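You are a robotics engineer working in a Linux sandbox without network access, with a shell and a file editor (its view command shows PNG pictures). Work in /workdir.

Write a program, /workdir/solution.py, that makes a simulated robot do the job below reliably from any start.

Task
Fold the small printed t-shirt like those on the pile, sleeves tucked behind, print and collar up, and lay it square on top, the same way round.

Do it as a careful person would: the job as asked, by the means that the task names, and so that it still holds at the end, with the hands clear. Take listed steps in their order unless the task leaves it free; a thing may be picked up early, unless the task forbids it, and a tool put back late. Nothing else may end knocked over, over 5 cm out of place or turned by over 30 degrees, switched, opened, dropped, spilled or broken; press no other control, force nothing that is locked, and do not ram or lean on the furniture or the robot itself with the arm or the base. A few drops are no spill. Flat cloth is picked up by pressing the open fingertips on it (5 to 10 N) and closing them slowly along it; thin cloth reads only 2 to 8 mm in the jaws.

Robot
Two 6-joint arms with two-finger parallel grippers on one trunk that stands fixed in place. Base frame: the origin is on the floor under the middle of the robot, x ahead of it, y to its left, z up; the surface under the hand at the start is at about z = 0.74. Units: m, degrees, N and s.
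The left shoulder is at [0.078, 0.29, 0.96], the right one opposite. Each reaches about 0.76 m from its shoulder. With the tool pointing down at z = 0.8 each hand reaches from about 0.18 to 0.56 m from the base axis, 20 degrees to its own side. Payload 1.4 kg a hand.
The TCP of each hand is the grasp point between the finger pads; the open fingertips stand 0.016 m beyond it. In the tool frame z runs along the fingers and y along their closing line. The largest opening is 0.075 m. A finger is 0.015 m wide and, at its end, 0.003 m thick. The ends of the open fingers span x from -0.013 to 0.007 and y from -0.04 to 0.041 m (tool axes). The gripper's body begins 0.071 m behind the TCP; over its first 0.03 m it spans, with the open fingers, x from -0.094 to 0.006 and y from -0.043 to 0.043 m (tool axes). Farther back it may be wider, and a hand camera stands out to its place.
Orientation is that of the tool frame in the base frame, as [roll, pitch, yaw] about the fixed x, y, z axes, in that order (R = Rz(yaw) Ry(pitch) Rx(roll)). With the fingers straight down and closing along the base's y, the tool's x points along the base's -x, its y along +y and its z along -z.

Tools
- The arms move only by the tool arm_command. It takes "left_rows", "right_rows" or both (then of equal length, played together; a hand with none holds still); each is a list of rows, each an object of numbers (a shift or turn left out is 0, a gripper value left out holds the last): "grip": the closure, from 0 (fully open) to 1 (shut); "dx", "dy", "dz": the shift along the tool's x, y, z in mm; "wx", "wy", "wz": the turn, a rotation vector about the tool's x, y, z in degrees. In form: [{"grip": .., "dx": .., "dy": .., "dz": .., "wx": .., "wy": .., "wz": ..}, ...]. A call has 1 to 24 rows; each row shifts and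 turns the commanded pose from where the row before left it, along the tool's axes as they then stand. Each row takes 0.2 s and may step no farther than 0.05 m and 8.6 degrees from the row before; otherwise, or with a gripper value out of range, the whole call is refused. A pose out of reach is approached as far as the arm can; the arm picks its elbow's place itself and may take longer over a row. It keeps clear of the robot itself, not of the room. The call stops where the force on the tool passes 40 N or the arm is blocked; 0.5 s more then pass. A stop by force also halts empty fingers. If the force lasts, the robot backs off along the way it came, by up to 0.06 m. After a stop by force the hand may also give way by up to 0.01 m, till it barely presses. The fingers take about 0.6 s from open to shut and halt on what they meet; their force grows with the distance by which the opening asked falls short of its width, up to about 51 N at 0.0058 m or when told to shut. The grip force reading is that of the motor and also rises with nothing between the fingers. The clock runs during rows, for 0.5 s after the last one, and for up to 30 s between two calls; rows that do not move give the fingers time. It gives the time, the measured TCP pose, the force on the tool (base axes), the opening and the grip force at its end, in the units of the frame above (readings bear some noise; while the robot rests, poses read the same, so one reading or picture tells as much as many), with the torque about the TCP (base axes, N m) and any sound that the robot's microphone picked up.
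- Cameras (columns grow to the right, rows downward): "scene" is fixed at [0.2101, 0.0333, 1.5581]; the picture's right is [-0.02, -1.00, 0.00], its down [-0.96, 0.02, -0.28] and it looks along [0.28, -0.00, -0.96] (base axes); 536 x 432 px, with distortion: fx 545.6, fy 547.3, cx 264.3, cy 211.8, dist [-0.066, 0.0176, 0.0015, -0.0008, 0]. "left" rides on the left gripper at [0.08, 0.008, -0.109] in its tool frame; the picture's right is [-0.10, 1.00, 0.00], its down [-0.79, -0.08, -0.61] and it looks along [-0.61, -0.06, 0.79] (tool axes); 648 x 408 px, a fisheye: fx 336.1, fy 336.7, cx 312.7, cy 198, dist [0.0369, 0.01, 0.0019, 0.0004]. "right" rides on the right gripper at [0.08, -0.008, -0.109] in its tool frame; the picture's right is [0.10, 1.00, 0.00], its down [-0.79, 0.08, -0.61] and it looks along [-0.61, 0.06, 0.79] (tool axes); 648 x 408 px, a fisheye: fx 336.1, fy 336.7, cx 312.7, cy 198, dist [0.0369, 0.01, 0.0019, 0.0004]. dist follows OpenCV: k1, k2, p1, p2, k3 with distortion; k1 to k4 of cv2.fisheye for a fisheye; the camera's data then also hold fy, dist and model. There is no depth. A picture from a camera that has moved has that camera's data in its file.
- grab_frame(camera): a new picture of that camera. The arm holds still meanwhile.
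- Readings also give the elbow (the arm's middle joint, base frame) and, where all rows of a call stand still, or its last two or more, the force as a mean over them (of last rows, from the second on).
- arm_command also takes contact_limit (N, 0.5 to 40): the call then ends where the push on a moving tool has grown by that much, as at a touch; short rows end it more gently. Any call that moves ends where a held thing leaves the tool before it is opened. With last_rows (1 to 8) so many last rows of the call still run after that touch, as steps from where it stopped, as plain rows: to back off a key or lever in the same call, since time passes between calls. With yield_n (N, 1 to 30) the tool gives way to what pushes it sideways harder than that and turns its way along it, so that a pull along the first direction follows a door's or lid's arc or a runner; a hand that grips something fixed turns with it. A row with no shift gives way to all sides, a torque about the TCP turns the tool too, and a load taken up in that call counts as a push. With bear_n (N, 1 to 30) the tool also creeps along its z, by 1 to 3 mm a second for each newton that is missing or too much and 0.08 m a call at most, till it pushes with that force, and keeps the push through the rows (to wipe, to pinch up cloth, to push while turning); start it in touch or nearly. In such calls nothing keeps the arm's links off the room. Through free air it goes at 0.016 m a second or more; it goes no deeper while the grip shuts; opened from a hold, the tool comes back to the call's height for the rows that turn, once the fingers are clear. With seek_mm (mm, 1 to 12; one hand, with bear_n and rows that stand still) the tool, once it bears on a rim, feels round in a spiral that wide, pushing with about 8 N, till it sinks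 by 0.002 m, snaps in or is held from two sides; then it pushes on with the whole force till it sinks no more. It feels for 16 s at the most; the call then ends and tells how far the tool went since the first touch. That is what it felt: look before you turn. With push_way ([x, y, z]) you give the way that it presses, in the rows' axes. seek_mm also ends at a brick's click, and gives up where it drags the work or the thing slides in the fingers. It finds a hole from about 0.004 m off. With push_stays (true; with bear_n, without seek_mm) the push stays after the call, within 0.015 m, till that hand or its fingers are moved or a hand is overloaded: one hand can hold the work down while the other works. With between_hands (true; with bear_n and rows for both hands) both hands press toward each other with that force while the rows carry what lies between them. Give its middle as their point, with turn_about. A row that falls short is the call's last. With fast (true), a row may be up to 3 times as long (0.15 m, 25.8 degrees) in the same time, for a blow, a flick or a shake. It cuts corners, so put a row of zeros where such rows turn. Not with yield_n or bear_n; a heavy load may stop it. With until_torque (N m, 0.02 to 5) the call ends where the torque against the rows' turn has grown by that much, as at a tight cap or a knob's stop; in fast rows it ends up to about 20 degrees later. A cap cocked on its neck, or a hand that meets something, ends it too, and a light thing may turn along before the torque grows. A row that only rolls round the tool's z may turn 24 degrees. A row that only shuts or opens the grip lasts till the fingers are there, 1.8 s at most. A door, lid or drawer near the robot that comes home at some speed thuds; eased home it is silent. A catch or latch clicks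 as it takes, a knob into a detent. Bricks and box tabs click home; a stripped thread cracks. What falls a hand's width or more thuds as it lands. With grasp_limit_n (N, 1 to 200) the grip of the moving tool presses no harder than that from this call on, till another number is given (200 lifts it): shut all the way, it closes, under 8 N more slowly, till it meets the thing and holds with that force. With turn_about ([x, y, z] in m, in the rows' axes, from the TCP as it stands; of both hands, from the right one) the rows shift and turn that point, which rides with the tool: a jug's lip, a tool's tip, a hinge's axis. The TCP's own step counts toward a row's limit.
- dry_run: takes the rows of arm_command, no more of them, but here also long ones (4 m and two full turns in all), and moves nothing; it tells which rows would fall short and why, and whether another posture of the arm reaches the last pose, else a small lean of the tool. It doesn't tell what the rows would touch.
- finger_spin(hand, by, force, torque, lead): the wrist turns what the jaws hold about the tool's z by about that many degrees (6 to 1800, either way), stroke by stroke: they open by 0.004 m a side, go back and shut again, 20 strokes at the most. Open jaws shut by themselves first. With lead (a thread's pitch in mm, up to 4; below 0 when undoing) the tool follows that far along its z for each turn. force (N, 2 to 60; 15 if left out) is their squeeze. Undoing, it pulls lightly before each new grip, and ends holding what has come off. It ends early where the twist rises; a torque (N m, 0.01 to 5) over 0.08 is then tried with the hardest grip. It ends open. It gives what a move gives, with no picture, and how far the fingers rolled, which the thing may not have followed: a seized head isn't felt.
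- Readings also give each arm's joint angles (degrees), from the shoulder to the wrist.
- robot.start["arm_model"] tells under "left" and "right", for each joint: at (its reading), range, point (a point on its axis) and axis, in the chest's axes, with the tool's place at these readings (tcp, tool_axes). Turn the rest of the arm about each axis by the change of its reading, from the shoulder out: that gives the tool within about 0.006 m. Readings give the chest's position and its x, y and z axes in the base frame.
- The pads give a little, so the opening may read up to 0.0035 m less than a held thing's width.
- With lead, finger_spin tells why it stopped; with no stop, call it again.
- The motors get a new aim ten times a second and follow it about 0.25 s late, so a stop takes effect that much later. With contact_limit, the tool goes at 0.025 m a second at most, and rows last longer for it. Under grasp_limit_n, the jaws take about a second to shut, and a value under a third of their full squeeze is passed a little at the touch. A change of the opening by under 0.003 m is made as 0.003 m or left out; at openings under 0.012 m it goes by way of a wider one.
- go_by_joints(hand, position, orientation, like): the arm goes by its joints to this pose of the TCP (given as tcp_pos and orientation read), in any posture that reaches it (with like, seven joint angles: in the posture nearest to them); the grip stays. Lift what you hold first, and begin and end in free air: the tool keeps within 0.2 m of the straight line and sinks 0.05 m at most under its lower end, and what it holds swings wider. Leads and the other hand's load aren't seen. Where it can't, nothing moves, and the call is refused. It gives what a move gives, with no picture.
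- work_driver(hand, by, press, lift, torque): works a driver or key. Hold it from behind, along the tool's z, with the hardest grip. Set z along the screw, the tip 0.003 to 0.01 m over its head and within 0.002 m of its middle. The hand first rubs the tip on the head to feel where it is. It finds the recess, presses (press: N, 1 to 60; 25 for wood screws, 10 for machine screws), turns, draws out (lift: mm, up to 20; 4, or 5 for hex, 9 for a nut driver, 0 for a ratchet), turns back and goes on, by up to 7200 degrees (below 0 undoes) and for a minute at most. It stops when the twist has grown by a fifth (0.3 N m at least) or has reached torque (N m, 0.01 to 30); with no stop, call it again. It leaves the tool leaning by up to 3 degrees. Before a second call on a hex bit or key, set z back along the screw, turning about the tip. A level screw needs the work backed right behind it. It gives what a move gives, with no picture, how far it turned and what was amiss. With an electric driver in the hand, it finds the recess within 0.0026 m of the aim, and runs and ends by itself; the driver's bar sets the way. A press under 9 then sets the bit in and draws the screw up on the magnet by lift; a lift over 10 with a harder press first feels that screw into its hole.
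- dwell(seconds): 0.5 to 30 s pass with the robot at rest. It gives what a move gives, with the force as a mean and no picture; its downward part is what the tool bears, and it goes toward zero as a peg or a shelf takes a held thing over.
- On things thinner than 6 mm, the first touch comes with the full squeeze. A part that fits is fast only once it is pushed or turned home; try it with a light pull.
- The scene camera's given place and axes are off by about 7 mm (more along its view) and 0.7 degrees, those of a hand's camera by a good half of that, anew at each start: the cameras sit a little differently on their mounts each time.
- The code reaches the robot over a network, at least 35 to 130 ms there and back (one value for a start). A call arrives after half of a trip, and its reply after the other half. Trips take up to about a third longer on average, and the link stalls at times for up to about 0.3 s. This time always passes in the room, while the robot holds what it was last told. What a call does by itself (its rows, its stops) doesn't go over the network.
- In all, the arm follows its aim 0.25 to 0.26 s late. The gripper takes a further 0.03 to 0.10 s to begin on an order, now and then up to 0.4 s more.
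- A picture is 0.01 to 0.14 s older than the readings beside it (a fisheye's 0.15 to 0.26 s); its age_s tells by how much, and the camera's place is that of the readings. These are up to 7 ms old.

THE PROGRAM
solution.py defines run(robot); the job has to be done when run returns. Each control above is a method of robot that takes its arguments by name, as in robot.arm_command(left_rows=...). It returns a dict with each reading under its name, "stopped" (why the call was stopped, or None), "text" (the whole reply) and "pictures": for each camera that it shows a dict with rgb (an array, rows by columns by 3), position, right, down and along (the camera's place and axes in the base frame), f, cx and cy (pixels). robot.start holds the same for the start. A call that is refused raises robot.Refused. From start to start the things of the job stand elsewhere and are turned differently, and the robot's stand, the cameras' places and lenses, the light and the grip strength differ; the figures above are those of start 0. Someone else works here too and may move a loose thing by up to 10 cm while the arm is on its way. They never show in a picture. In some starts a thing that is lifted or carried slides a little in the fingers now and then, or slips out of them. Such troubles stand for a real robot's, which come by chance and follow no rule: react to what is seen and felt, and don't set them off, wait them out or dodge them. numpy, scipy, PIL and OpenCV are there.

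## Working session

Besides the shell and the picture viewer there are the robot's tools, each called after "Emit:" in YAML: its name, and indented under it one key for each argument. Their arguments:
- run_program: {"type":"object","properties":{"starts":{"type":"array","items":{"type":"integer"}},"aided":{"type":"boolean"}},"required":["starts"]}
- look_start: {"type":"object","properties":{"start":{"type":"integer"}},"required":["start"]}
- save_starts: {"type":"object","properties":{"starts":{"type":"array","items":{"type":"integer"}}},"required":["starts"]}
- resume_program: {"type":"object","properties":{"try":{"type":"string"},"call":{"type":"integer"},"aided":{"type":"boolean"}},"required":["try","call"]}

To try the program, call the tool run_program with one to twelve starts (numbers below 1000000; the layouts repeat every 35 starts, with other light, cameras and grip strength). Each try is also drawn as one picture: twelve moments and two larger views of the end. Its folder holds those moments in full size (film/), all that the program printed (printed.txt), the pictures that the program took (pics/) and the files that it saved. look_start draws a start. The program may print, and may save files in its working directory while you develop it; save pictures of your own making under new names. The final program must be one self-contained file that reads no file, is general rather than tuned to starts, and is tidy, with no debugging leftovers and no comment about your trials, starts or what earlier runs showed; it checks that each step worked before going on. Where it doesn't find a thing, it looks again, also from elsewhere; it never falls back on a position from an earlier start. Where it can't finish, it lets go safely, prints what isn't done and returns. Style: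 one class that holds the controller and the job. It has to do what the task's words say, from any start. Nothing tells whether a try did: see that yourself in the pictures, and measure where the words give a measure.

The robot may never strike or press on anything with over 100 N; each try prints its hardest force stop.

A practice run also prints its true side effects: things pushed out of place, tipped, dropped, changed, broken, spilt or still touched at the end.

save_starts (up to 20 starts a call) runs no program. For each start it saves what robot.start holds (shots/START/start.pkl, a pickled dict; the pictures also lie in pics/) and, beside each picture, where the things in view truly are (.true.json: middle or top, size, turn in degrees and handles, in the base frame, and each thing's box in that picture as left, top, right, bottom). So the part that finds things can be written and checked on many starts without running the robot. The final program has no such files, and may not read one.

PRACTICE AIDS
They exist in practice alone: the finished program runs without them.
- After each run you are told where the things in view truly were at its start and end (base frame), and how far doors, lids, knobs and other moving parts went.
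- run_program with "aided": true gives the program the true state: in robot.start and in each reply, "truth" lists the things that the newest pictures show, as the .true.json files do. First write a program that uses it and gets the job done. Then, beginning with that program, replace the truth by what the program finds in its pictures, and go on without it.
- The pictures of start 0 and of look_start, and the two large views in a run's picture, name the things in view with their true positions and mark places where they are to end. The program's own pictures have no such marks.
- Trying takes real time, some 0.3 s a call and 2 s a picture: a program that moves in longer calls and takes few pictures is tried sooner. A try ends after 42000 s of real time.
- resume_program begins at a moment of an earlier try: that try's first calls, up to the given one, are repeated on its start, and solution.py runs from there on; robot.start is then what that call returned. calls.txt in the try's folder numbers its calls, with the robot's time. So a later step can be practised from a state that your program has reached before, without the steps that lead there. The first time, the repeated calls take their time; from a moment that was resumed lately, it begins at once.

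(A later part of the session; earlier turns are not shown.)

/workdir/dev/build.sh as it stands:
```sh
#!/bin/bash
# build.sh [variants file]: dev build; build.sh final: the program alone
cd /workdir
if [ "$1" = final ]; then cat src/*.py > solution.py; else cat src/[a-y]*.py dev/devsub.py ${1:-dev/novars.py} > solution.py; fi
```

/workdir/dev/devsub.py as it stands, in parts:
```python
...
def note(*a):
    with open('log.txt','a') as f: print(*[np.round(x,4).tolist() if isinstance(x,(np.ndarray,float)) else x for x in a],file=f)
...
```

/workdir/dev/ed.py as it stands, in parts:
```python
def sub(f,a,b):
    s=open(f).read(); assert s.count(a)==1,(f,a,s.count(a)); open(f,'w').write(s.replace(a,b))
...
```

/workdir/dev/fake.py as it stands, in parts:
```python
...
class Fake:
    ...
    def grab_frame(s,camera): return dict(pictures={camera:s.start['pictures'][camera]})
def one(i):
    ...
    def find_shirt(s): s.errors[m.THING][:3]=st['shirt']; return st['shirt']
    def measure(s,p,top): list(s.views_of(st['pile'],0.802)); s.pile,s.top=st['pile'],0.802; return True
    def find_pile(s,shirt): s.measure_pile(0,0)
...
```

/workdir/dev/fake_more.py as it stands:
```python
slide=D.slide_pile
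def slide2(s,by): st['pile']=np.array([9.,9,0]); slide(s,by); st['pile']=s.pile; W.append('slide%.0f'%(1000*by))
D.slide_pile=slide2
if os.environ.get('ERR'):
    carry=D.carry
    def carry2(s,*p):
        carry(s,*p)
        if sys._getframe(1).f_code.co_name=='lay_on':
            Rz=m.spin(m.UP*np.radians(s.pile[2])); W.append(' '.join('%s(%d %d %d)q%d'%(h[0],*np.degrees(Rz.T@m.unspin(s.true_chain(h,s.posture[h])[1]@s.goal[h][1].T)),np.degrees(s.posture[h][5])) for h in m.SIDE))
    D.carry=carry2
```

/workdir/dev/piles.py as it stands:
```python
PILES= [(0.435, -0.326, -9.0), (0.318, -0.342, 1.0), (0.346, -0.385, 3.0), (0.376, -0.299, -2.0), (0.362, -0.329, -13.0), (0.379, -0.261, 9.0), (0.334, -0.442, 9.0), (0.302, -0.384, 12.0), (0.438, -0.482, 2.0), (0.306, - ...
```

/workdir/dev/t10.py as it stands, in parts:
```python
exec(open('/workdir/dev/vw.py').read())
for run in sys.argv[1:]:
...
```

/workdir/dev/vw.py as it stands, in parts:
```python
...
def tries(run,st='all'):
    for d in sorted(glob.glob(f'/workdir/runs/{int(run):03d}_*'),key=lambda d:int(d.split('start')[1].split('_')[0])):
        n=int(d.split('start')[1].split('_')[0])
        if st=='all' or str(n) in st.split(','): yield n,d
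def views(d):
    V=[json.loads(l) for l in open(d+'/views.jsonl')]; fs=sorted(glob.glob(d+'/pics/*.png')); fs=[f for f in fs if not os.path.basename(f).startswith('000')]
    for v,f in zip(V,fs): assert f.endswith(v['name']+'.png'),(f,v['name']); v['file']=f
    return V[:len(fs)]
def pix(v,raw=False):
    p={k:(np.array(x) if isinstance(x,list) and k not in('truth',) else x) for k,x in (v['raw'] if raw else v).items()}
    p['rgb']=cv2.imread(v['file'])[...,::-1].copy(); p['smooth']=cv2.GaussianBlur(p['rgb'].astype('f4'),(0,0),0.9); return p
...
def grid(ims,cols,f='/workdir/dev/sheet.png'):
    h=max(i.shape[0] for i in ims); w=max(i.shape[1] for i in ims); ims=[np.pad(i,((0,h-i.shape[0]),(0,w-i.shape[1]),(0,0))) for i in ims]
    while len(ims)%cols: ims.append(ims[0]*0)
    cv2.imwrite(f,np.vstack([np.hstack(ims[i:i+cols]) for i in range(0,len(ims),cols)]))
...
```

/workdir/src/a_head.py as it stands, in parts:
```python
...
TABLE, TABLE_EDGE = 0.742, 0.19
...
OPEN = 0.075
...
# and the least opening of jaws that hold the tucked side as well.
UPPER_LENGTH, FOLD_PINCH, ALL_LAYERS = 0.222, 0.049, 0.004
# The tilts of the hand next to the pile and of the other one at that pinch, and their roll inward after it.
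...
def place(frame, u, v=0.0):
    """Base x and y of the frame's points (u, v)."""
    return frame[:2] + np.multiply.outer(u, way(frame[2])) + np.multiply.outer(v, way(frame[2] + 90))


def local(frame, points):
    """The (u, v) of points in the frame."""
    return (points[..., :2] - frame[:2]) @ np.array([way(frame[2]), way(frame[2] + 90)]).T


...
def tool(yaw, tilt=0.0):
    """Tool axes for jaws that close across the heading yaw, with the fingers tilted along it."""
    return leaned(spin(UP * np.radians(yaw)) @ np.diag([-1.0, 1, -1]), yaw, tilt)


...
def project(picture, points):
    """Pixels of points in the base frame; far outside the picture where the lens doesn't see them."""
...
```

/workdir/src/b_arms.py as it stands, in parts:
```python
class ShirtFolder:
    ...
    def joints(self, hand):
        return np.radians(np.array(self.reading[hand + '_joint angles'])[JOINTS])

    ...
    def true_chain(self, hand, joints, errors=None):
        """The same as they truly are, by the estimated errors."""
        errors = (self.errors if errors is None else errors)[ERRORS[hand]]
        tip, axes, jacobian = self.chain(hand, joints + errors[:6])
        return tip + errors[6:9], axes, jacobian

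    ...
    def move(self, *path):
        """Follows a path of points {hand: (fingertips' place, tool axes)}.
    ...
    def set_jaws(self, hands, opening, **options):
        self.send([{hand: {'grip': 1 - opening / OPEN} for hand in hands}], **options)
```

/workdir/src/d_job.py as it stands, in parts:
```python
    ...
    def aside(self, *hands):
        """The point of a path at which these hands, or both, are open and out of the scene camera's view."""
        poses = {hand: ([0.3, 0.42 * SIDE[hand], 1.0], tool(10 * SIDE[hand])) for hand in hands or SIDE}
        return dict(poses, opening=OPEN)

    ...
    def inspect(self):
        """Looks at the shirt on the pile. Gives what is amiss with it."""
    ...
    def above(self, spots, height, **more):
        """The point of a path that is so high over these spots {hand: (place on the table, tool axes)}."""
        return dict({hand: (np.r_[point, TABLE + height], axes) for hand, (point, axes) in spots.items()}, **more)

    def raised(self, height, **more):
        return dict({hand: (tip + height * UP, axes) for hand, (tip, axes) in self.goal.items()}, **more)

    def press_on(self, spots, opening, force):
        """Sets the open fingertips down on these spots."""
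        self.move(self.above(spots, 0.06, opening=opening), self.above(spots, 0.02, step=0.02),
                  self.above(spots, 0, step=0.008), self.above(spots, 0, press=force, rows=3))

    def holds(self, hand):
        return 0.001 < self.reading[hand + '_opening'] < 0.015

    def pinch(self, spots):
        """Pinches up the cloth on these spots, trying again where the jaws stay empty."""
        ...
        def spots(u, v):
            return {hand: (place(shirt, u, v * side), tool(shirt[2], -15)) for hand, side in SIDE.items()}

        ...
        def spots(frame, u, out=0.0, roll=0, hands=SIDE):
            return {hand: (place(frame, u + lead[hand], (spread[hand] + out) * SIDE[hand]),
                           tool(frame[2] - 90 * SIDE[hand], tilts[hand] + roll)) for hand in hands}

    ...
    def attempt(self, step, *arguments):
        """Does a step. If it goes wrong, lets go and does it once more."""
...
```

View /workdir/dev/sheet.png

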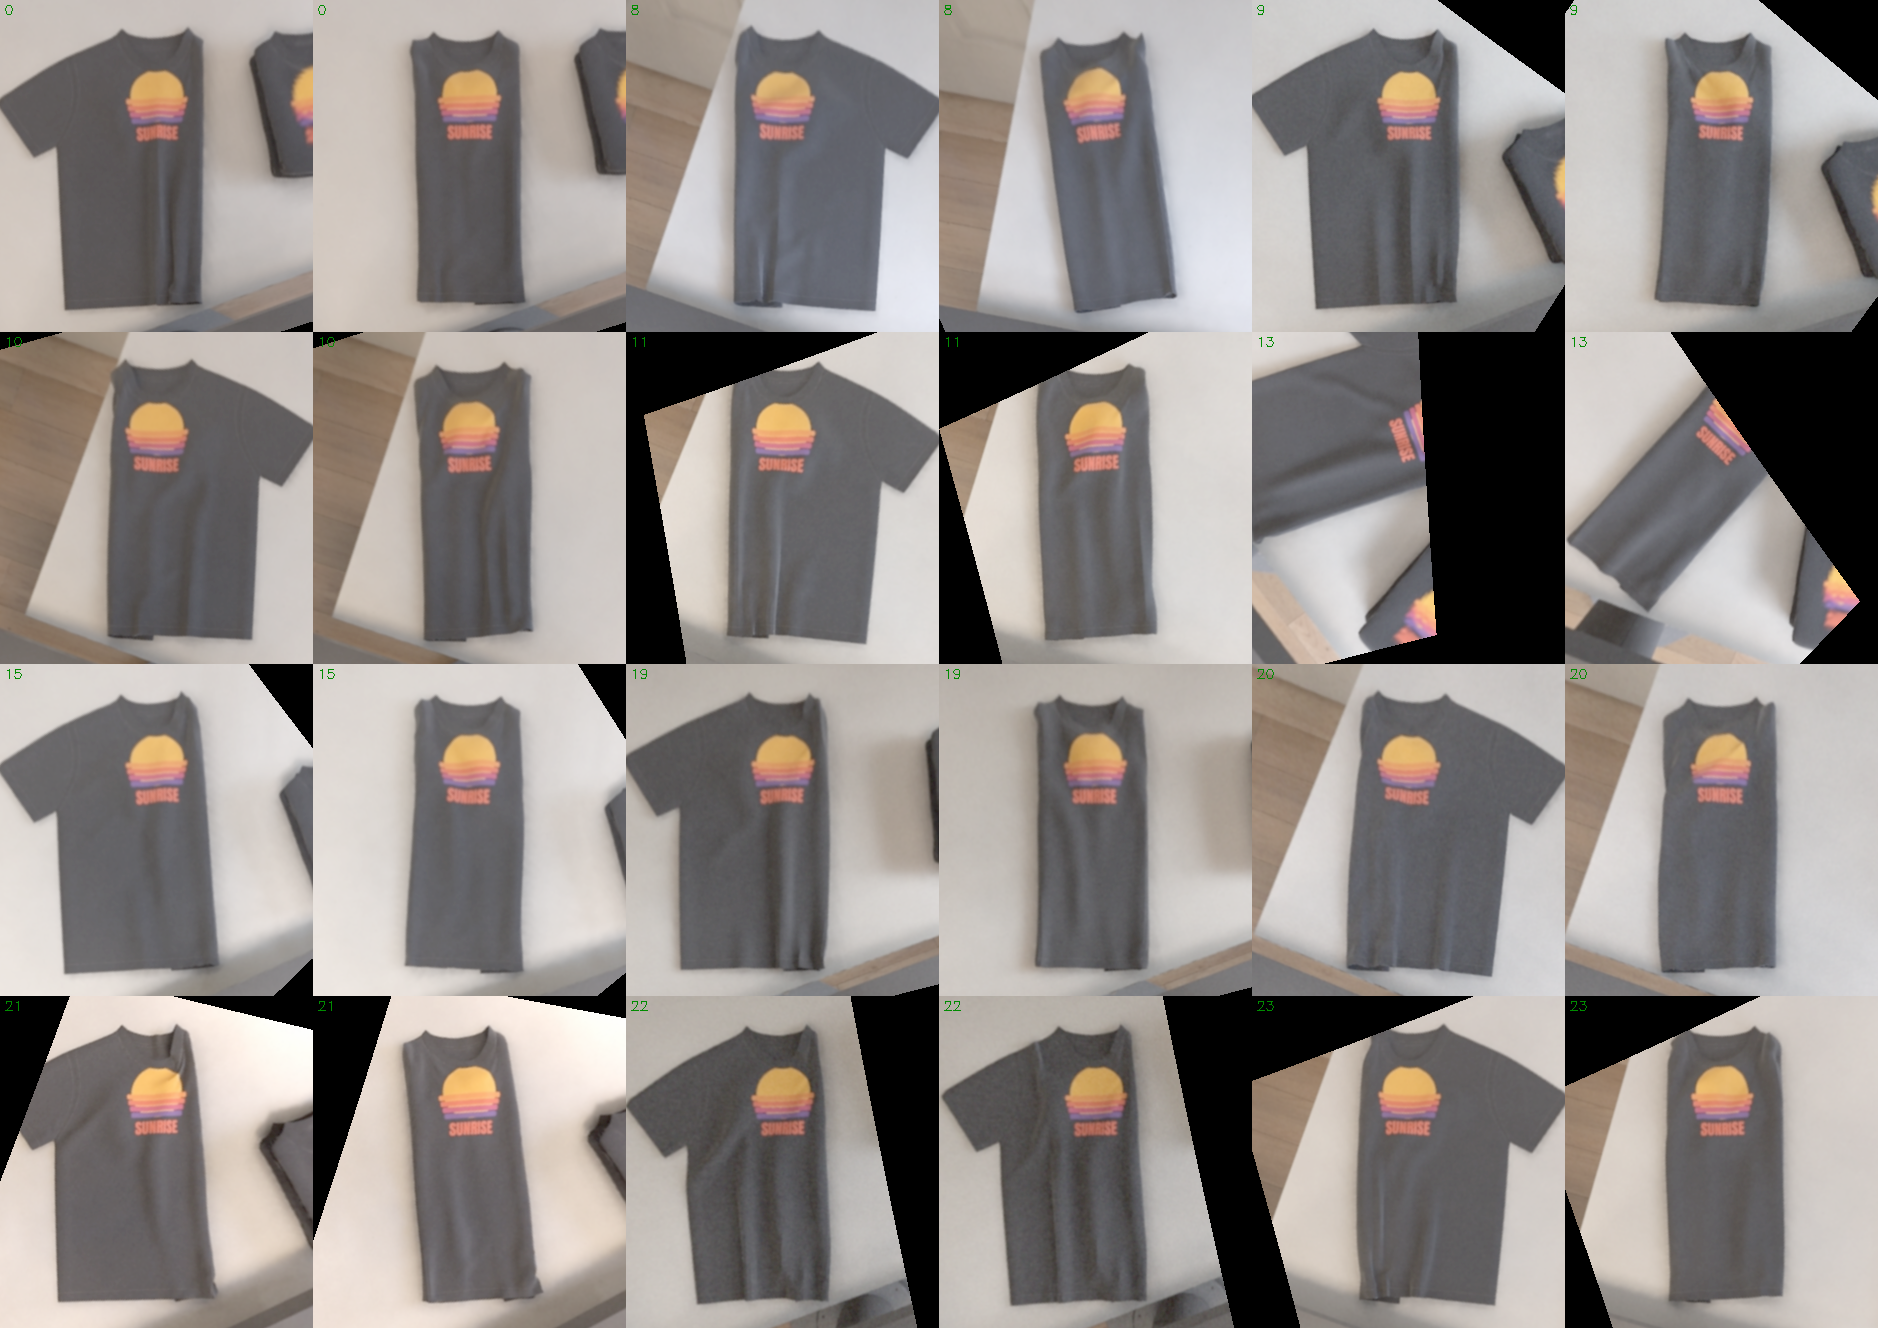

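```bash
cd /workdir; cat > dev/t11.py <<'E'
# slanted views of the finished packet
exec(open('/workdir/dev/vw.py').read())
ims=[]
for n,d in tries(sys.argv[1],sys.argv[2]):
    V=views(d); last=[v for v in V if v['tag']=='views_of'][-3:]
    for k in map(int,sys.argv[3] if len(sys.argv)>3 else '012'):
        v=last[k]; p=pix(v); t=[t for v in V[::-1] for t in v['truth'] if t['name'].startswith('small')][0]
        c=project(p,np.array([t['centre']]))[0]; im=p['rgb'].astype('f4')
        M=np.array([[1.3,0,200-1.3*c[0]],[0,1.3,180-1.3*c[1]]]); im=cv2.warpAffine(im,M,(400,360))[::-1,::-1]
        g=np.percentile(im[120:240,140:260].max(-1),25); o=np.ascontiguousarray((255*np.clip(im/(2.2*g),0,1)**1.0).astype('u1')[...,::-1])
        cv2.putText(o,'%d top %d'%(n,1000*(t['top_z']-0.802)),(4,14),0,.5,(0,140,0),1); ims.append(o)
grid(ims,int(sys.argv[4]) if len(sys.argv)>4 else 3)
E
python3 dev/t11.py 018 8,19,0,13,11,20 02 4
```

```text
(no output)
```

View /workdir/dev/sheet.png

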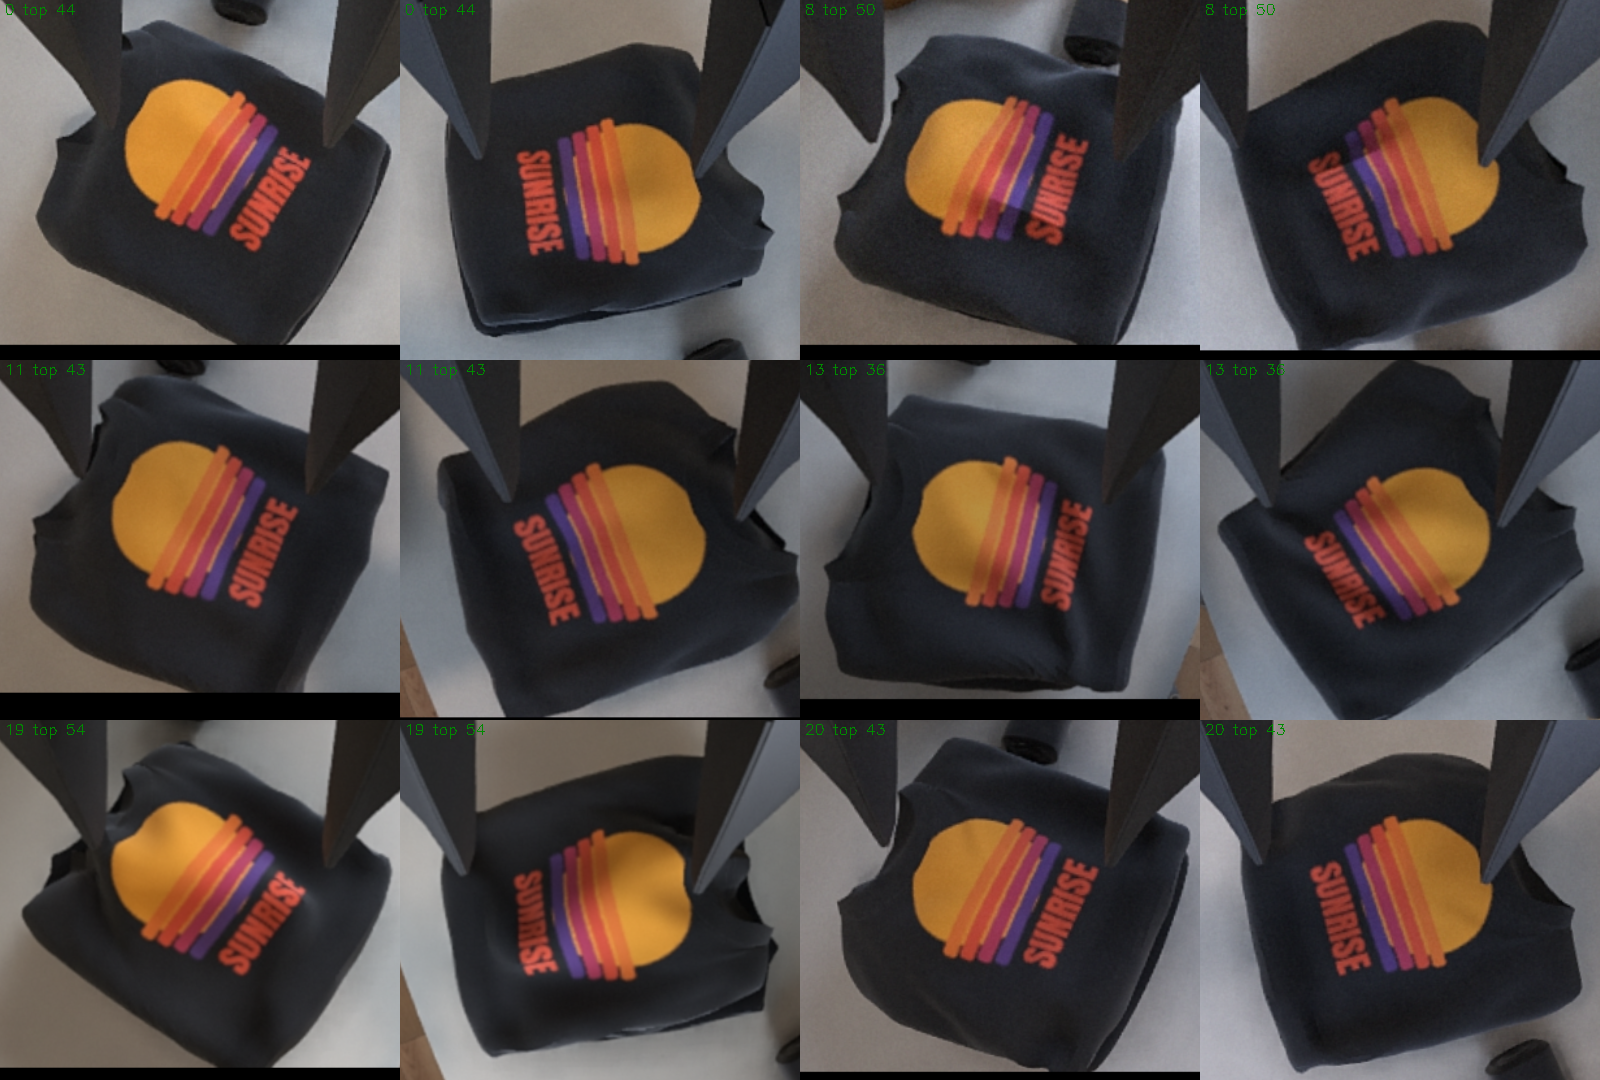

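```bash
cd /workdir; ls dev runs | head -70; grep -l "resume\|JOB" dev/*.py; grep -n "" runs/018_start19/log.txt | sed -n '/lay_on/,$p' | cut -c1-150; tail -32 runs/018_start19/calls.txt | tr '\n' ';'
```

```text
dev:
base.py
build.sh
cal0.py
cal1.py
cal2.py
cal3.py
cal4.py
cal5.py
cal6.py
coll.pkl
coll.py
coll2.py
devsub.py
ed.py
ev.py
fake.py
fake_more.py
fric.py
geo.py
kin.py
lay.py
m_a.png
m_b.png
m_c.png
mont.py
mont2.py
multi.py
novars.py
off.py
p1.py
p10.py
p2.py
p3.py
p4.py
p5.py
p6.py
p7.py
p8.py
p9.py
piles.py
s1.png
s2.png
sheet.png
sheet.py
steps.py
stiff.py
summ.py
t1.py
t10.py
t11.py
t2.py
t3.py
t4.py
t5.py
t6.py
t7.py
t8.py
t9.py
t_right_a.png
t_right_b.png
t_right_c.png
t_scene_a.png
t_scene_b.png
t_scene_c.png
tops.py
tr.py
tr2.py
v1.py
v2.py
dev/devsub.py
dev/v1.py
94:lay_on     t=165.1 r=1460 n20 | 0.464 0.013 0.893 e(-3 0 1) Fz-1 o75.0 | 0.410 -0.152 0.892 e(4 2 0) Fz0 o75.0
95:press_on   t=168.1 r=1504 n11 | 0.454 -0.027 0.746 e(0 -2 4) Fz7 o47.6 | 0.421 -0.118 0.746 e(1 -1 4) Fz10 o47.8
96:close      t=170.3 r=1594 n1 | 0.449 -0.025 0.745 e(-4 0 3) Fz11 o5.2 | 0.419 -0.117 0.746 e(-1 -1 4) Fz12 o5.6
97:lay_on     t=175.4 r=1779 n21 | 0.528 -0.259 1.066 e(-12 -6 5) Fz-0 o5.0 | 0.505 -0.346 1.060 e(-10 7 -1) Fz-2 o5.6
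98:lay_on     t=179.3 r=1938 n15 | 0.332 -0.205 0.834 e(4 -6 5) Fz-1 o5.0 | 0.306 -0.297 0.829 e(4 3 0) Fz-1 o5.4
99:release    t=184.9 r=2116 n1 | 0.330 -0.204 0.832 e(2 -5 4) Fz-1 o22.0 | 0.304 -0.301 0.826 e(2 -1 -2) Fz-0 o22.4
100:release    t=190.0 r=2165 n21 | 0.296 0.418 0.999 e(-4 -2 -1) Fz-2 o75.0 | 0.292 -0.417 0.999 e(-8 3 -1) Fz-1 o75.0
101:look_at    t=192.8 r=2171 n11 | 0.292 0.419 1.000 e(-8 -1 0) Fz-2 o75.0 | 0.385 -0.274 0.958 e(-9 4 2) Fz-1 o75.0
102:look_at    t=195.7 r=2179 n10 | 0.293 0.419 1.000 e(-7 -1 0) Fz-2 o75.0 | 0.362 -0.273 0.949 e(-10 -2 -3) Fz-1 o75.0
103:look_at    t=199.5 r=2189 n14 | 0.293 0.419 1.001 e(-7 -1 1) Fz-0 o75.0 | 0.379 -0.274 0.956 e(-9 -4 1) Fz1 o75.0
104:views_of   t=202.7 r=2198 n12 | 0.293 0.419 1.001 e(-7 -1 1) Fz-1 o75.0 | 0.291 -0.414 0.999 e(-9 6 -1) Fz1 o75.0
105:>> inspect [] [0.003, 0.0003, 0.5915, 0.0031]
106:slide_pile t=208.4 r=2212 n24 | 0.293 0.420 1.001 e(-7 0 1) Fz-1 o75.0 | 0.438 -0.138 0.764 e(3 3 13) Fz1 o75.0
107:slide_pile t=209.2 r=2214 n1 | 0.293 0.420 1.002 e(-7 0 2) Fz-2 o75.0 | 0.439 -0.137 0.752 e(4 4 1) Fz0 o75.0
108:slide_pile t=214.8 r=2310 n24 | 0.293 0.420 1.001 e(-7 0 1) Fz0 o75.0 | 0.396 -0.304 0.748 e(4 6 -186) Fz-0 o75.0
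109:slide_pile t=218.1 r=2375 n13 | 0.293 0.420 1.001 e(-7 0 1) Fz-0 o75.0 | 0.390 -0.310 0.934 e(-2 -1 0) Fz-1 o75.0
110:look_at    t=223.4 r=2385 n23 | 0.294 0.420 1.002 e(-6 0 2) Fz-1 o75.0 | 0.340 -0.409 0.954 e(-6 8 0) Fz0 o75.0
111:look_at    t=226.4 r=2393 n10 | 0.294 0.420 1.002 e(-6 0 2) Fz0 o75.0 | 0.324 -0.406 0.950 e(-10 2 -1) Fz0 o75.0
112:look_at    t=229.9 r=2400 n13 | 0.294 0.420 1.001 e(-6 0 1) Fz-1 o75.0 | 0.359 -0.415 0.958 e(-9 0 2) Fz-0 o75.0
113:views_of   t=233.3 r=2407 n12 | 0.294 0.421 1.002 e(-6 1 2) Fz-0 o75.0 | 0.293 -0.414 1.000 e(-7 6 0) Fz2 o75.0
77 149.8 s grab_frame;78 152.6 s arm_command;79 152.7 s grab_frame;80 156.3 s arm_command;81 156.6 s grab_frame;82 160.0 s arm_command;83 160.1 s grab_frame;84 165.1 s arm_command;85 168.1 s arm_command;86 170.3 s arm_command;87 175.4 s arm_command;88 179.3 s arm_command;89 184.9 s arm_command;90 190.0 s arm_command;91 192.8 s arm_command;92 193.0 s grab_frame;93 195.7 s arm_command;94 195.8 s grab_frame;95 199.5 s arm_command;96 199.6 s grab_frame;97 202.7 s arm_command;98 208.4 s arm_command;99 209.2 s arm_command;100 214.8 s arm_command;101 218.1 s arm_command;102 223.4 s arm_command;103 223.6 s grab_frame;104 226.4 s arm_command;105 226.5 s grab_frame;106 229.9 s arm_command;107 230.1 s grab_frame;108 233.3 s arm_command;
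```

```bash
cd /workdir; cat dev/ed.py; python3 - <<'E'
exec(open('/workdir/dev/ed.py').read())
sub(D,'''        self.move(self.above(spots, 0.06, opening=opening), self.above(spots, 0.02, step=0.02),
                  self.above(spots, 0, step=0.008), self.above(spots, 0, press=force, rows=3))
''','''        self.move(self.above(spots, 0.06, opening=opening), self.above(spots, 0.02, step=0.02),
                  self.above(spots, 0, step=0.008))
        # The soft joints press by how far the command lies beyond the touch, which may have come early.
        early = {hand: np.clip(self.true_chain(hand, self.joints(hand))[0][2] - TABLE - 0.002, 0, 0.015) for hand in spots}
        self.move({'press': force, 'rows': 3, **{hand: (np.r_[point, TABLE + early[hand]], axes)
                                                 for hand, (point, axes) in spots.items()}})
''')
sub(A,'UPPER_LENGTH, FOLD_PINCH, ALL_LAYERS = 0.222,','UPPER_LENGTH, FOLD_PINCH, ALL_LAYERS = 0.228,')
E
cat > dev/v3.py <<'E'
def topz(s,tag):
    T=[t for t in s.robot.grab_frame(camera='right').get('truth',[]) if t['name'].startswith('small')]
    s.npic+=1
    with open('views.jsonl','a') as f: print(json.dumps(dict(tag='topz',name='right',truth=T)),file=f)
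    if T: note('TOP',tag,round(1000*(T[0]['top_z']-0.802)),round(1000*(T[0]['centre'][2]-0.802)),np.round(1000*local(s.pile,np.array(T[0]['corners']))).astype(int).tolist())
def JOB(s):
    s.attempt(s.get_ready)
    shirt,far=s.attempt(s.tuck_first_side)
    strip=s.attempt(s.tuck_second_side,shirt,far)
    s.attempt(s.fold_onto_pile,strip)
    s.inspect()
    def at(u,v,z,yaw,**m): return dict({'right':(np.r_[place(s.pile,u,v),s.top+z],tool(s.pile[2]+yaw,0))},**m)
    s.move(at(0,0,0.1,0,opening=OPEN)); topz(s,'before')
    if MODE=='pat':
        for u in (0.05,-0.01,-0.07):
            for v in (-0.035,0.035):
                s.move(at(u,v,0.06,0),at(u,v,0.02,0,step=0.02),at(u,v,0.012,0,press=5,rows=2),at(u,v,0.02,0,rows=2),at(u,v,0.07,0,step=0.03))
            topz(s,'pat')
    if MODE=='spread':
        for u in (-0.06,0.0,0.05):
            s.move(at(u,0,0.06,0,opening=0.045),at(u,0,0.02,0,step=0.02),at(u,0,0.018,0,press=1.5,rows=2))
            s.set_jaws(['right'],OPEN)
            s.move(at(u,0,0.03,0,rows=2),at(u,0,0.07,0,step=0.03))
            topz(s,'spread')
    s.move(s.raised(0.04),s.aside())
    s.inspect()
    s.attempt(s.slide_pile_home)
MODE='pat'
VARS={n:{'MODE':'spread'} for n in (22,24,26,32,1,4)}
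E
dev/build.sh dev/v3.py; OMP_NUM_THREADS=1 TURN=45 python3 dev/fake.py 22 6 24 25 26 29 32 34 1 3 4 14
```

```text
def sub(f,a,b):
    s=open(f).read(); assert s.count(a)==1,(f,a,s.count(a)); open(f,'w').write(s.replace(a,b))
def between(f,a,b,new):
    s=open(f).read(); i=s.index(a); j=s.index(b,i) if b else len(s); open(f,'w').write(s[:i]+new+s[j:])
A,B,C,D=['/workdir/src/'+f for f in('a_head.py','b_arms.py','c_eyes.py','d_job.py')]
22 cpu 9 sim 225.0 pull79; slide85; slide-91
6 cpu 8 sim 212.2 slide40; lay_on@136 body4; slide-46
24 cpu 6 sim 162.3 lay_on@116 body1; release@120 body1
25 cpu 8 sim 225.6 pull65; slide55; slide-61
26 cpu 5 sim 163.5 lay_on@117 body-4; release@121 body-2
29 cpu 7 sim 167.1 lay_on@117 body-2; release@121 body-2
32 cpu 5 sim 163.1 lay_on@116 body-0; release@121 body2
34 cpu 6 sim 168.6 lay_on@117 body-1; release@122 body3
1 cpu 5 sim 161.2 lay_on@115 body5
3 cpu 5 sim 178.2 pull37
4 cpu 5 sim 162.2 
14 cpu 9 sim 232.7 pull74; slide150; slide-156
```

Emit:
run_program:
  starts: [22,6,24,25,26,29,32,34,1,3,4,14]
  aided: true

```text
start 22: the program ran to its end; ended at 129 s after 71 calls; force stops 0; side effects: kids tee is still touched; picture: runs/019_start22/film.png
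truly, at the start (base frame, m): small printed t-shirt middle [0.535, 0.067, 0.742], its own corners (two of the hem, then the upper outer ends) [[0.305, 0.235, 0.742], [0.302, -0.098, 0.742], [0.648, -0.186, 0.743], [0.652, 0.318, 0.743]], the middle of its top edge [0.738, 0.066, 0.742], 100% lying open; folded printed t-shirt middle [0.472, -0.33, 0.792], turned -94.0 degrees; folded printed t-shirt middle [0.475, -0.339, 0.771], turned -93.0 degrees; folded printed t-shirt middle [0.48, -0.336, 0.75], turned -96.0 degrees
truly, at the end (base frame, m): small printed t-shirt middle [0.448, 0.012, 0.745], its own corners (two of the hem, then the upper outer ends) [[0.268, 0.193, 0.742], [0.214, 0.039, 0.742], [0.541, -0.011, 0.741], [0.621, 0.164, 0.743]], the middle of its top edge [0.624, -0.09, 0.742], 69% lying open; folded printed t-shirt middle [0.48, -0.336, 0.75], turned -96.0 degrees; folded printed t-shirt middle [0.472, -0.33, 0.792], turned -94.0 degrees; folded printed t-shirt middle [0.475, -0.339, 0.771], turned -93.0 degrees
truly, parts that move: brown carton left bottom flap turns from 90 (shut) to 0 (open) degrees: 0 at the start, 0 to 0 on the way, 0 at the end
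File "solution.py", line 928, in send
    try: super().send(rows,**k)
         ~~~~~~~~~~~~^^^^^^^^^^
  File "solution.py", line 386, in send
    raise Trouble(self.reading['stopped'])
<run_path>.Trouble: stopped in row 8 (right hand): the arm was blocked; the commanded pose is now the measured one

start 6: the program ran to its end; ended at 255 s after 126 calls; force stops 0; side effects: none; picture: runs/019_start6/film.png
truly, at the start (base frame, m): small printed t-shirt middle [0.481, 0.003, 0.742], its own corners (two of the hem, then the upper outer ends) [[0.251, 0.171, 0.742], [0.248, -0.162, 0.742], [0.594, -0.25, 0.743], [0.598, 0.254, 0.743]], the middle of its top edge [0.684, 0.002, 0.742], 100% lying open; folded printed t-shirt middle [0.334, -0.442, 0.792], turned -81.0 degrees; folded printed t-shirt middle [0.34, -0.443, 0.771], turned -80.0 degrees; folded printed t-shirt middle [0.345, -0.436, 0.75], turned -83.0 degrees
truly, at the end (base frame, m): small printed t-shirt middle [0.324, -0.444, 0.815], its own corners (two of the hem, then the upper outer ends) [[0.402, -0.404, 0.81], [0.422, -0.503, 0.808], [0.368, -0.453, 0.813], [0.398, -0.452, 0.816]], the middle of its top edge [0.436, -0.446, 0.804], 28% lying open; folded printed t-shirt middle [0.336, -0.44, 0.792], turned -81.0 degrees; folded printed t-shirt middle [0.34, -0.437, 0.771], turned -78.0 degrees; folded printed t-shirt middle [0.346, -0.437, 0.75], turned -80.0 degrees; banded t-shirt roll middle [0.422, -0.648, 0.76], turned -89.0 degrees
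truly, parts that move: brown carton left bottom flap turns from 90 (shut) to 0 (open) degrees: 0 at the start, 0 to 0 on the way, 0 at the end; brown carton front bottom flap turns from 90 (shut) to 0 (open) degrees: 0 at the start, 0 to 0 on the way, 0 at the end; brown carton left wall turns from 90 (shut) to 0 (open) degrees: 2 at the start, 2 to 2 on the way, 2 at the end; brown carton left top flap turns from 90 (shut) to 0 (open) degrees: 0 at the start, 0 to 0 on the way, 0 at the end; brown carton front top flap turns from 90 (shut) to 0 (open) degrees: 0 at the start, 0 to 0 on the way, 0 at the end

start 24: the program ran to its end; ended at 201 s after 108 calls; force stops 0; side effects: none; picture: runs/019_start24/film.png
truly, at the start (base frame, m): small printed t-shirt middle [0.476, 0.038, 0.742], its own corners (two of the hem, then the upper outer ends) [[0.267, 0.232, 0.742], [0.226, -0.098, 0.742], [0.558, -0.226, 0.743], [0.621, 0.274, 0.742]], the middle of its top edge [0.677, 0.013, 0.742], 100% lying open; folded printed t-shirt middle [0.301, -0.376, 0.792], turned -95.0 degrees; folded printed t-shirt middle [0.304, -0.387, 0.771], turned -94.0 degrees; folded printed t-shirt middle [0.31, -0.383, 0.75], turned -97.0 degrees
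truly, at the end (base frame, m): small printed t-shirt middle [0.28, -0.375, 0.816], its own corners (two of the hem, then the upper outer ends) [[0.359, -0.355, 0.808], [0.366, -0.435, 0.817], [0.311, -0.36, 0.818], [0.356, -0.389, 0.807]], the middle of its top edge [0.385, -0.41, 0.804], 27% lying open; folded printed t-shirt middle [0.301, -0.376, 0.792], turned -95.0 degrees; folded printed t-shirt middle [0.304, -0.387, 0.771], turned -94.0 degrees; folded printed t-shirt middle [0.31, -0.383, 0.75], turned -97.0 degrees; banded t-shirt roll middle [0.422, -0.598, 0.76], turned -89.0 degrees
truly, parts that move: brown carton left bottom flap turns from 90 (shut) to 0 (open) degrees: 0 at the start, 0 to 0 on the way, 0 at the end; brown carton front bottom flap turns from 90 (shut) to 0 (open) degrees: 0 at the start, 0 to 0 on the way, 0 at the end; brown carton left wall turns from 90 (shut) to 0 (open) degrees: 2 at the start, 2 to 2 on the way, 2 at the end

start 25: the program ran to its end; ended at 259 s after 131 calls; force stops 0; side effects: none; picture: runs/019_start25/film.png
truly, at the start (base frame, m): small printed t-shirt middle [0.533, -0.033, 0.742], its own corners (two of the hem, then the upper outer ends) [[0.304, 0.136, 0.742], [0.3, -0.197, 0.742], [0.644, -0.287, 0.743], [0.651, 0.218, 0.743]], the middle of its top edge [0.736, -0.036, 0.742], 100% lying open; folded printed t-shirt middle [0.362, -0.406, 0.792], turned -92.0 degrees; folded printed t-shirt middle [0.366, -0.414, 0.771], turned -91.0 degrees; folded printed t-shirt middle [0.371, -0.41, 0.75], turned -94.0 degrees
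truly, at the end (base frame, m): small printed t-shirt middle [0.354, -0.399, 0.817], its own corners (two of the hem, then the upper outer ends) [[0.423, -0.393, 0.806], [0.433, -0.424, 0.808], [0.432, -0.385, 0.814], [0.406, -0.397, 0.815]], the middle of its top edge [0.469, -0.393, 0.808], 28% lying open; folded printed t-shirt middle [0.366, -0.404, 0.792], turned -93.0 degrees; folded printed t-shirt middle [0.37, -0.411, 0.771], turned -92.0 degrees; folded printed t-shirt middle [0.374, -0.411, 0.75], turned -92.0 degrees; banded t-shirt roll middle [0.472, -0.648, 0.76], turned -89.0 degrees
truly, parts that move: brown carton left bottom flap turns from 90 (shut) to 0 (open) degrees: 0 at the start, 0 to 0 on the way, 0 at the end; brown carton front bottom flap turns from 90 (shut) to 0 (open) degrees: 0 at the start, 0 to 0 on the way, 0 at the end; brown carton left wall turns from 90 (shut) to 0 (open) degrees: 2 at the start, 2 to 2 on the way, 2 at the end; brown carton left top flap turns from 90 (shut) to 0 (open) degrees: 0 at the start, 0 to 0 on the way, 0 at the end

start 26: the program ran to its end; ended at 196 s after 113 calls; force stops 0; side effects: none; picture: runs/019_start26/film.png
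truly, at the start (base frame, m): small printed t-shirt middle [0.477, 0.034, 0.742], its own corners (two of the hem, then the upper outer ends) [[0.252, 0.209, 0.742], [0.239, -0.123, 0.742], [0.582, -0.223, 0.743], [0.602, 0.281, 0.743]], the middle of its top edge [0.68, 0.026, 0.742], 100% lying open; folded printed t-shirt middle [0.294, -0.379, 0.792], turned -92.0 degrees; folded printed t-shirt middle [0.297, -0.387, 0.771], turned -91.0 degrees; folded printed t-shirt middle [0.303, -0.383, 0.75], turned -94.0 degrees
truly, at the end (base frame, m): small printed t-shirt middle [0.281, -0.374, 0.816], its own corners (two of the hem, then the upper outer ends) [[0.338, -0.307, 0.817], [0.38, -0.436, 0.81], [0.325, -0.37, 0.807], [0.351, -0.395, 0.819]], the middle of its top edge [0.388, -0.372, 0.804], 27% lying open; folded printed t-shirt middle [0.294, -0.379, 0.792], turned -92.0 degrees; folded printed t-shirt middle [0.297, -0.387, 0.771], turned -91.0 degrees; folded printed t-shirt middle [0.303, -0.383, 0.75], turned -94.0 degrees; banded t-shirt roll middle [0.422, -0.598, 0.76], turned -89.0 degrees
truly, parts that move: brown carton left bottom flap turns from 90 (shut) to 0 (open) degrees: 0 at the start, 0 to 0 on the way, 0 at the end; brown carton front bottom flap turns from 90 (shut) to 0 (open) degrees: 0 at the start, 0 to 0 on the way, 0 at the end; brown carton left wall turns from 90 (shut) to 0 (open) degrees: 2 at the start, 2 to 2 on the way, 2 at the end

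start 29: the program ran to its end; ended at 188 s after 105 calls; force stops 0; side effects: none; picture: runs/019_start29/film.png
truly, at the start (base frame, m): small printed t-shirt middle [0.486, 0.029, 0.742], its own corners (two of the hem, then the upper outer ends) [[0.265, 0.209, 0.742], [0.245, -0.124, 0.742], [0.586, -0.23, 0.743], [0.616, 0.274, 0.743]], the middle of its top edge [0.689, 0.017, 0.742], 100% lying open; folded printed t-shirt middle [0.307, -0.353, 0.792], turned -103.0 degrees; folded printed t-shirt middle [0.308, -0.367, 0.771], turned -102.0 degrees; folded printed t-shirt middle [0.315, -0.36, 0.75], turned -104.0 degrees
truly, at the end (base frame, m): small printed t-shirt middle [0.304, -0.343, 0.817], its own corners (two of the hem, then the upper outer ends) [[0.372, -0.327, 0.805], [0.373, -0.399, 0.806], [0.352, -0.353, 0.818], [0.373, -0.377, 0.817]], the middle of its top edge [0.41, -0.366, 0.805], 26% lying open; folded printed t-shirt middle [0.307, -0.353, 0.792], turned -103.0 degrees; folded printed t-shirt middle [0.308, -0.367, 0.771], turned -102.0 degrees; folded printed t-shirt middle [0.315, -0.36, 0.75], turned -104.0 degrees; banded t-shirt roll middle [0.422, -0.598, 0.76], turned -89.0 degrees
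truly, parts that move: brown carton left bottom flap turns from 90 (shut) to 0 (open) degrees: 0 at the start, 0 to 0 on the way, 0 at the end; brown carton left wall turns from 90 (shut) to 0 (open) degrees: 2 at the start, 2 to 2 on the way, 2 at the end; brown carton front bottom flap turns from 90 (shut) to 0 (open) degrees: 0 at the start, 0 to 0 on the way, 0 at the end

start 32: the program ran to its end; ended at 190 s after 108 calls; force stops 0; side effects: none; picture: runs/019_start32/film.png
truly, at the start (base frame, m): small printed t-shirt middle [0.476, 0.024, 0.742], its own corners (two of the hem, then the upper outer ends) [[0.251, 0.199, 0.742], [0.239, -0.134, 0.742], [0.582, -0.233, 0.743], [0.6, 0.272, 0.743]], the middle of its top edge [0.679, 0.016, 0.742], 100% lying open; folded printed t-shirt middle [0.306, -0.345, 0.792], turned -87.0 degrees; folded printed t-shirt middle [0.312, -0.348, 0.771], turned -85.0 degrees; folded printed t-shirt middle [0.318, -0.344, 0.75], turned -88.0 degrees
truly, at the end (base frame, m): small printed t-shirt middle [0.294, -0.345, 0.817], its own corners (two of the hem, then the upper outer ends) [[0.371, -0.327, 0.811], [0.39, -0.376, 0.815], [0.319, -0.328, 0.817], [0.37, -0.367, 0.822]], the middle of its top edge [0.401, -0.355, 0.805], 27% lying open; folded printed t-shirt middle [0.306, -0.345, 0.792], turned -87.0 degrees; folded printed t-shirt middle [0.312, -0.348, 0.771], turned -85.0 degrees; folded printed t-shirt middle [0.318, -0.344, 0.75], turned -88.0 degrees; banded t-shirt roll middle [0.422, -0.598, 0.76], turned -89.0 degrees
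truly, parts that move: brown carton left bottom flap turns from 90 (shut) to 0 (open) degrees: 0 at the start, 0 to 0 on the way, 0 at the end

start 34: the program ran to its end; ended at 204 s after 108 calls; force stops 0; side effects: none; picture: runs/019_start34/film.png
truly, at the start (base frame, m): small printed t-shirt middle [0.448, 0.024, 0.742], its own corners (two of the hem, then the upper outer ends) [[0.221, 0.196, 0.742], [0.213, -0.137, 0.742], [0.557, -0.231, 0.743], [0.569, 0.273, 0.743]], the middle of its top edge [0.651, 0.019, 0.742], 100% lying open; folded printed t-shirt middle [0.312, -0.337, 0.792], turned -84.0 degrees; folded printed t-shirt middle [0.318, -0.338, 0.771], turned -82.0 degrees; folded printed t-shirt middle [0.323, -0.333, 0.75], turned -85.0 degrees
truly, at the end (base frame, m): small printed t-shirt middle [0.3, -0.333, 0.815], its own corners (two of the hem, then the upper outer ends) [[0.371, -0.309, 0.809], [0.403, -0.379, 0.808], [0.33, -0.312, 0.813], [0.376, -0.347, 0.817]], the middle of its top edge [0.413, -0.333, 0.804], 28% lying open; folded printed t-shirt middle [0.311, -0.337, 0.792], turned -83.0 degrees; folded printed t-shirt middle [0.318, -0.338, 0.771], turned -82.0 degrees; folded printed t-shirt middle [0.323, -0.333, 0.75], turned -85.0 degrees; banded t-shirt roll middle [0.422, -0.598, 0.76], turned -89.0 degrees
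truly, parts that move: brown carton left bottom flap turns from 90 (shut) to 0 (open) degrees: 0 at the start, 0 to 0 on the way, 0 at the end

start 1: the program ran to its end; ended at 193 s after 110 calls; force stops 0; side effects: none; picture: runs/019_start1/film.png
truly, at the start (base frame, m): small printed t-shirt middle [0.448, 0.034, 0.742], its own corners (two of the hem, then the upper outer ends) [[0.245, 0.235, 0.742], [0.193, -0.094, 0.742], [0.522, -0.233, 0.743], [0.6, 0.265, 0.743]], the middle of its top edge [0.648, 0.002, 0.742], 100% lying open; folded printed t-shirt middle [0.318, -0.342, 0.792], turned -89.0 degrees; folded printed t-shirt middle [0.324, -0.348, 0.771], turned -88.0 degrees; folded printed t-shirt middle [0.327, -0.344, 0.75], turned -91.0 degrees
truly, at the end (base frame, m): small printed t-shirt middle [0.31, -0.347, 0.817], its own corners (two of the hem, then the upper outer ends) [[0.38, -0.317, 0.806], [0.401, -0.39, 0.81], [0.344, -0.358, 0.832], [0.359, -0.341, 0.812]], the middle of its top edge [0.42, -0.359, 0.804], 27% lying open; folded printed t-shirt middle [0.318, -0.342, 0.792], turned -89.0 degrees; folded printed t-shirt middle [0.324, -0.348, 0.771], turned -88.0 degrees; folded printed t-shirt middle [0.327, -0.344, 0.75], turned -91.0 degrees; banded t-shirt roll middle [0.422, -0.598, 0.76], turned -89.0 degrees
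truly, parts that move: brown carton left bottom flap turns from 90 (shut) to 0 (open) degrees: 0 at the start, 0 to 0 on the way, 0 at the end

start 3: the program ran to its end; ended at 208 s after 111 calls; force stops 0; side effects: none; picture: runs/019_start3/film.png
truly, at the start (base frame, m): small printed t-shirt middle [0.493, 0.084, 0.742], its own corners (two of the hem, then the upper outer ends) [[0.253, 0.238, 0.742], [0.271, -0.094, 0.742], [0.621, -0.161, 0.743], [0.594, 0.342, 0.743]], the middle of its top edge [0.696, 0.095, 0.742], 100% lying open; folded printed t-shirt middle [0.376, -0.299, 0.792], turned -92.0 degrees; folded printed t-shirt middle [0.379, -0.307, 0.771], turned -91.0 degrees; folded printed t-shirt middle [0.385, -0.303, 0.75], turned -94.0 degrees
truly, at the end (base frame, m): small printed t-shirt middle [0.364, -0.297, 0.817], its own corners (two of the hem, then the upper outer ends) [[0.422, -0.251, 0.808], [0.456, -0.359, 0.811], [0.406, -0.291, 0.814], [0.433, -0.319, 0.812]], the middle of its top edge [0.475, -0.304, 0.804], 27% lying open; folded printed t-shirt middle [0.376, -0.299, 0.792], turned -92.0 degrees; folded printed t-shirt middle [0.379, -0.307, 0.771], turned -91.0 degrees; folded printed t-shirt middle [0.385, -0.303, 0.75], turned -94.0 degrees; banded t-shirt roll middle [0.472, -0.548, 0.76], turned -89.0 degrees
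truly, parts that move: brown carton left bottom flap turns from 90 (shut) to 0 (open) degrees: 0 at the start, 0 to 0 on the way, 0 at the end; brown carton left wall turns from 90 (shut) to 0 (open) degrees: 2 at the start, 2 to 2 on the way, 2 at the end

start 4: the program ran to its end; ended at 201 s after 108 calls; force stops 0; side effects: none; picture: runs/019_start4/film.png
truly, at the start (base frame, m): small printed t-shirt middle [0.432, 0.071, 0.742], its own corners (two of the hem, then the upper outer ends) [[0.212, 0.253, 0.742], [0.19, -0.08, 0.742], [0.529, -0.189, 0.743], [0.564, 0.315, 0.743]], the middle of its top edge [0.634, 0.057, 0.742], 100% lying open; folded printed t-shirt middle [0.362, -0.329, 0.792], turned -103.0 degrees; folded printed t-shirt middle [0.363, -0.343, 0.771], turned -102.0 degrees; folded printed t-shirt middle [0.37, -0.336, 0.75], turned -104.0 degrees
truly, at the end (base frame, m): small printed t-shirt middle [0.358, -0.326, 0.817], its own corners (two of the hem, then the upper outer ends) [[0.41, -0.284, 0.807], [0.439, -0.364, 0.81], [0.385, -0.302, 0.829], [0.436, -0.34, 0.813]], the middle of its top edge [0.472, -0.367, 0.806], 28% lying open; folded printed t-shirt middle [0.362, -0.329, 0.792], turned -103.0 degrees; folded printed t-shirt middle [0.363, -0.343, 0.771], turned -102.0 degrees; folded printed t-shirt middle [0.37, -0.336, 0.75], turned -104.0 degrees; banded t-shirt roll middle [0.422, -0.548, 0.76], turned -89.0 degrees; brown carton left bottom flap middle [0.43, -0.73, 0.748], turned to 0.0 degrees (shut 90.0, open 0.0)
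truly, parts that move: brown carton left bottom flap turns from 90 (shut) to 0 (open) degrees: 0 at the start, 0 to 0 on the way, 0 at the end; brown carton front bottom flap turns from 90 (shut) to 0 (open) degrees: 0 at the start, 0 to 0 on the way, 0 at the end; brown carton left wall turns from 90 (shut) to 0 (open) degrees: 2 at the start, 2 to 2 on the way, 2 at the end; brown carton left top flap turns from 90 (shut) to 0 (open) degrees: 0 at the start, 0 to 0 on the way, 0 at the end

start 14: the program ran to its end; ended at 265 s after 133 calls; force stops 0; side effects: none; picture: runs/019_start14/film.png
truly, at the start (base frame, m): small printed t-shirt middle [0.53, -0.073, 0.742], its own corners (two of the hem, then the upper outer ends) [[0.309, 0.107, 0.742], [0.289, -0.226, 0.742], [0.63, -0.332, 0.743], [0.659, 0.172, 0.743]], the middle of its top edge [0.733, -0.085, 0.742], 100% lying open; folded printed t-shirt middle [0.423, -0.48, 0.792], turned -86.0 degrees; folded printed t-shirt middle [0.43, -0.483, 0.771], turned -85.0 degrees; folded printed t-shirt middle [0.435, -0.478, 0.75], turned -87.0 degrees
truly, at the end (base frame, m): small printed t-shirt middle [0.407, -0.483, 0.815], its own corners (two of the hem, then the upper outer ends) [[0.479, -0.463, 0.806], [0.48, -0.516, 0.813], [0.48, -0.485, 0.815], [0.44, -0.495, 0.811]], the middle of its top edge [0.525, -0.465, 0.804], 29% lying open; folded printed t-shirt middle [0.418, -0.482, 0.792], turned -85.0 degrees; folded printed t-shirt middle [0.426, -0.479, 0.771], turned -86.0 degrees; folded printed t-shirt middle [0.43, -0.478, 0.75], turned -85.0 degrees; banded t-shirt roll middle [0.472, -0.698, 0.76], turned -89.0 degrees
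truly, parts that move: brown carton left bottom flap turns from 90 (shut) to 0 (open) degrees: 0 at the start, 0 to 0 on the way, 0 at the end; brown carton left wall turns from 90 (shut) to 0 (open) degrees: 2 at the start, 2 to 2 on the way, 2 at the end; brown carton front bottom flap turns from 90 (shut) to 0 (open) degrees: 0 at the start, 0 to 0 on the way, 0 at the end; brown carton left top flap turns from 90 (shut) to 0 (open) degrees: 0 at the start, 0 to 0 on the way, 0 at the end; brown carton front top flap turns from 90 (shut) to 0 (open) degrees: 0 at the start, 0 to 0 on the way, 0 at the end
```

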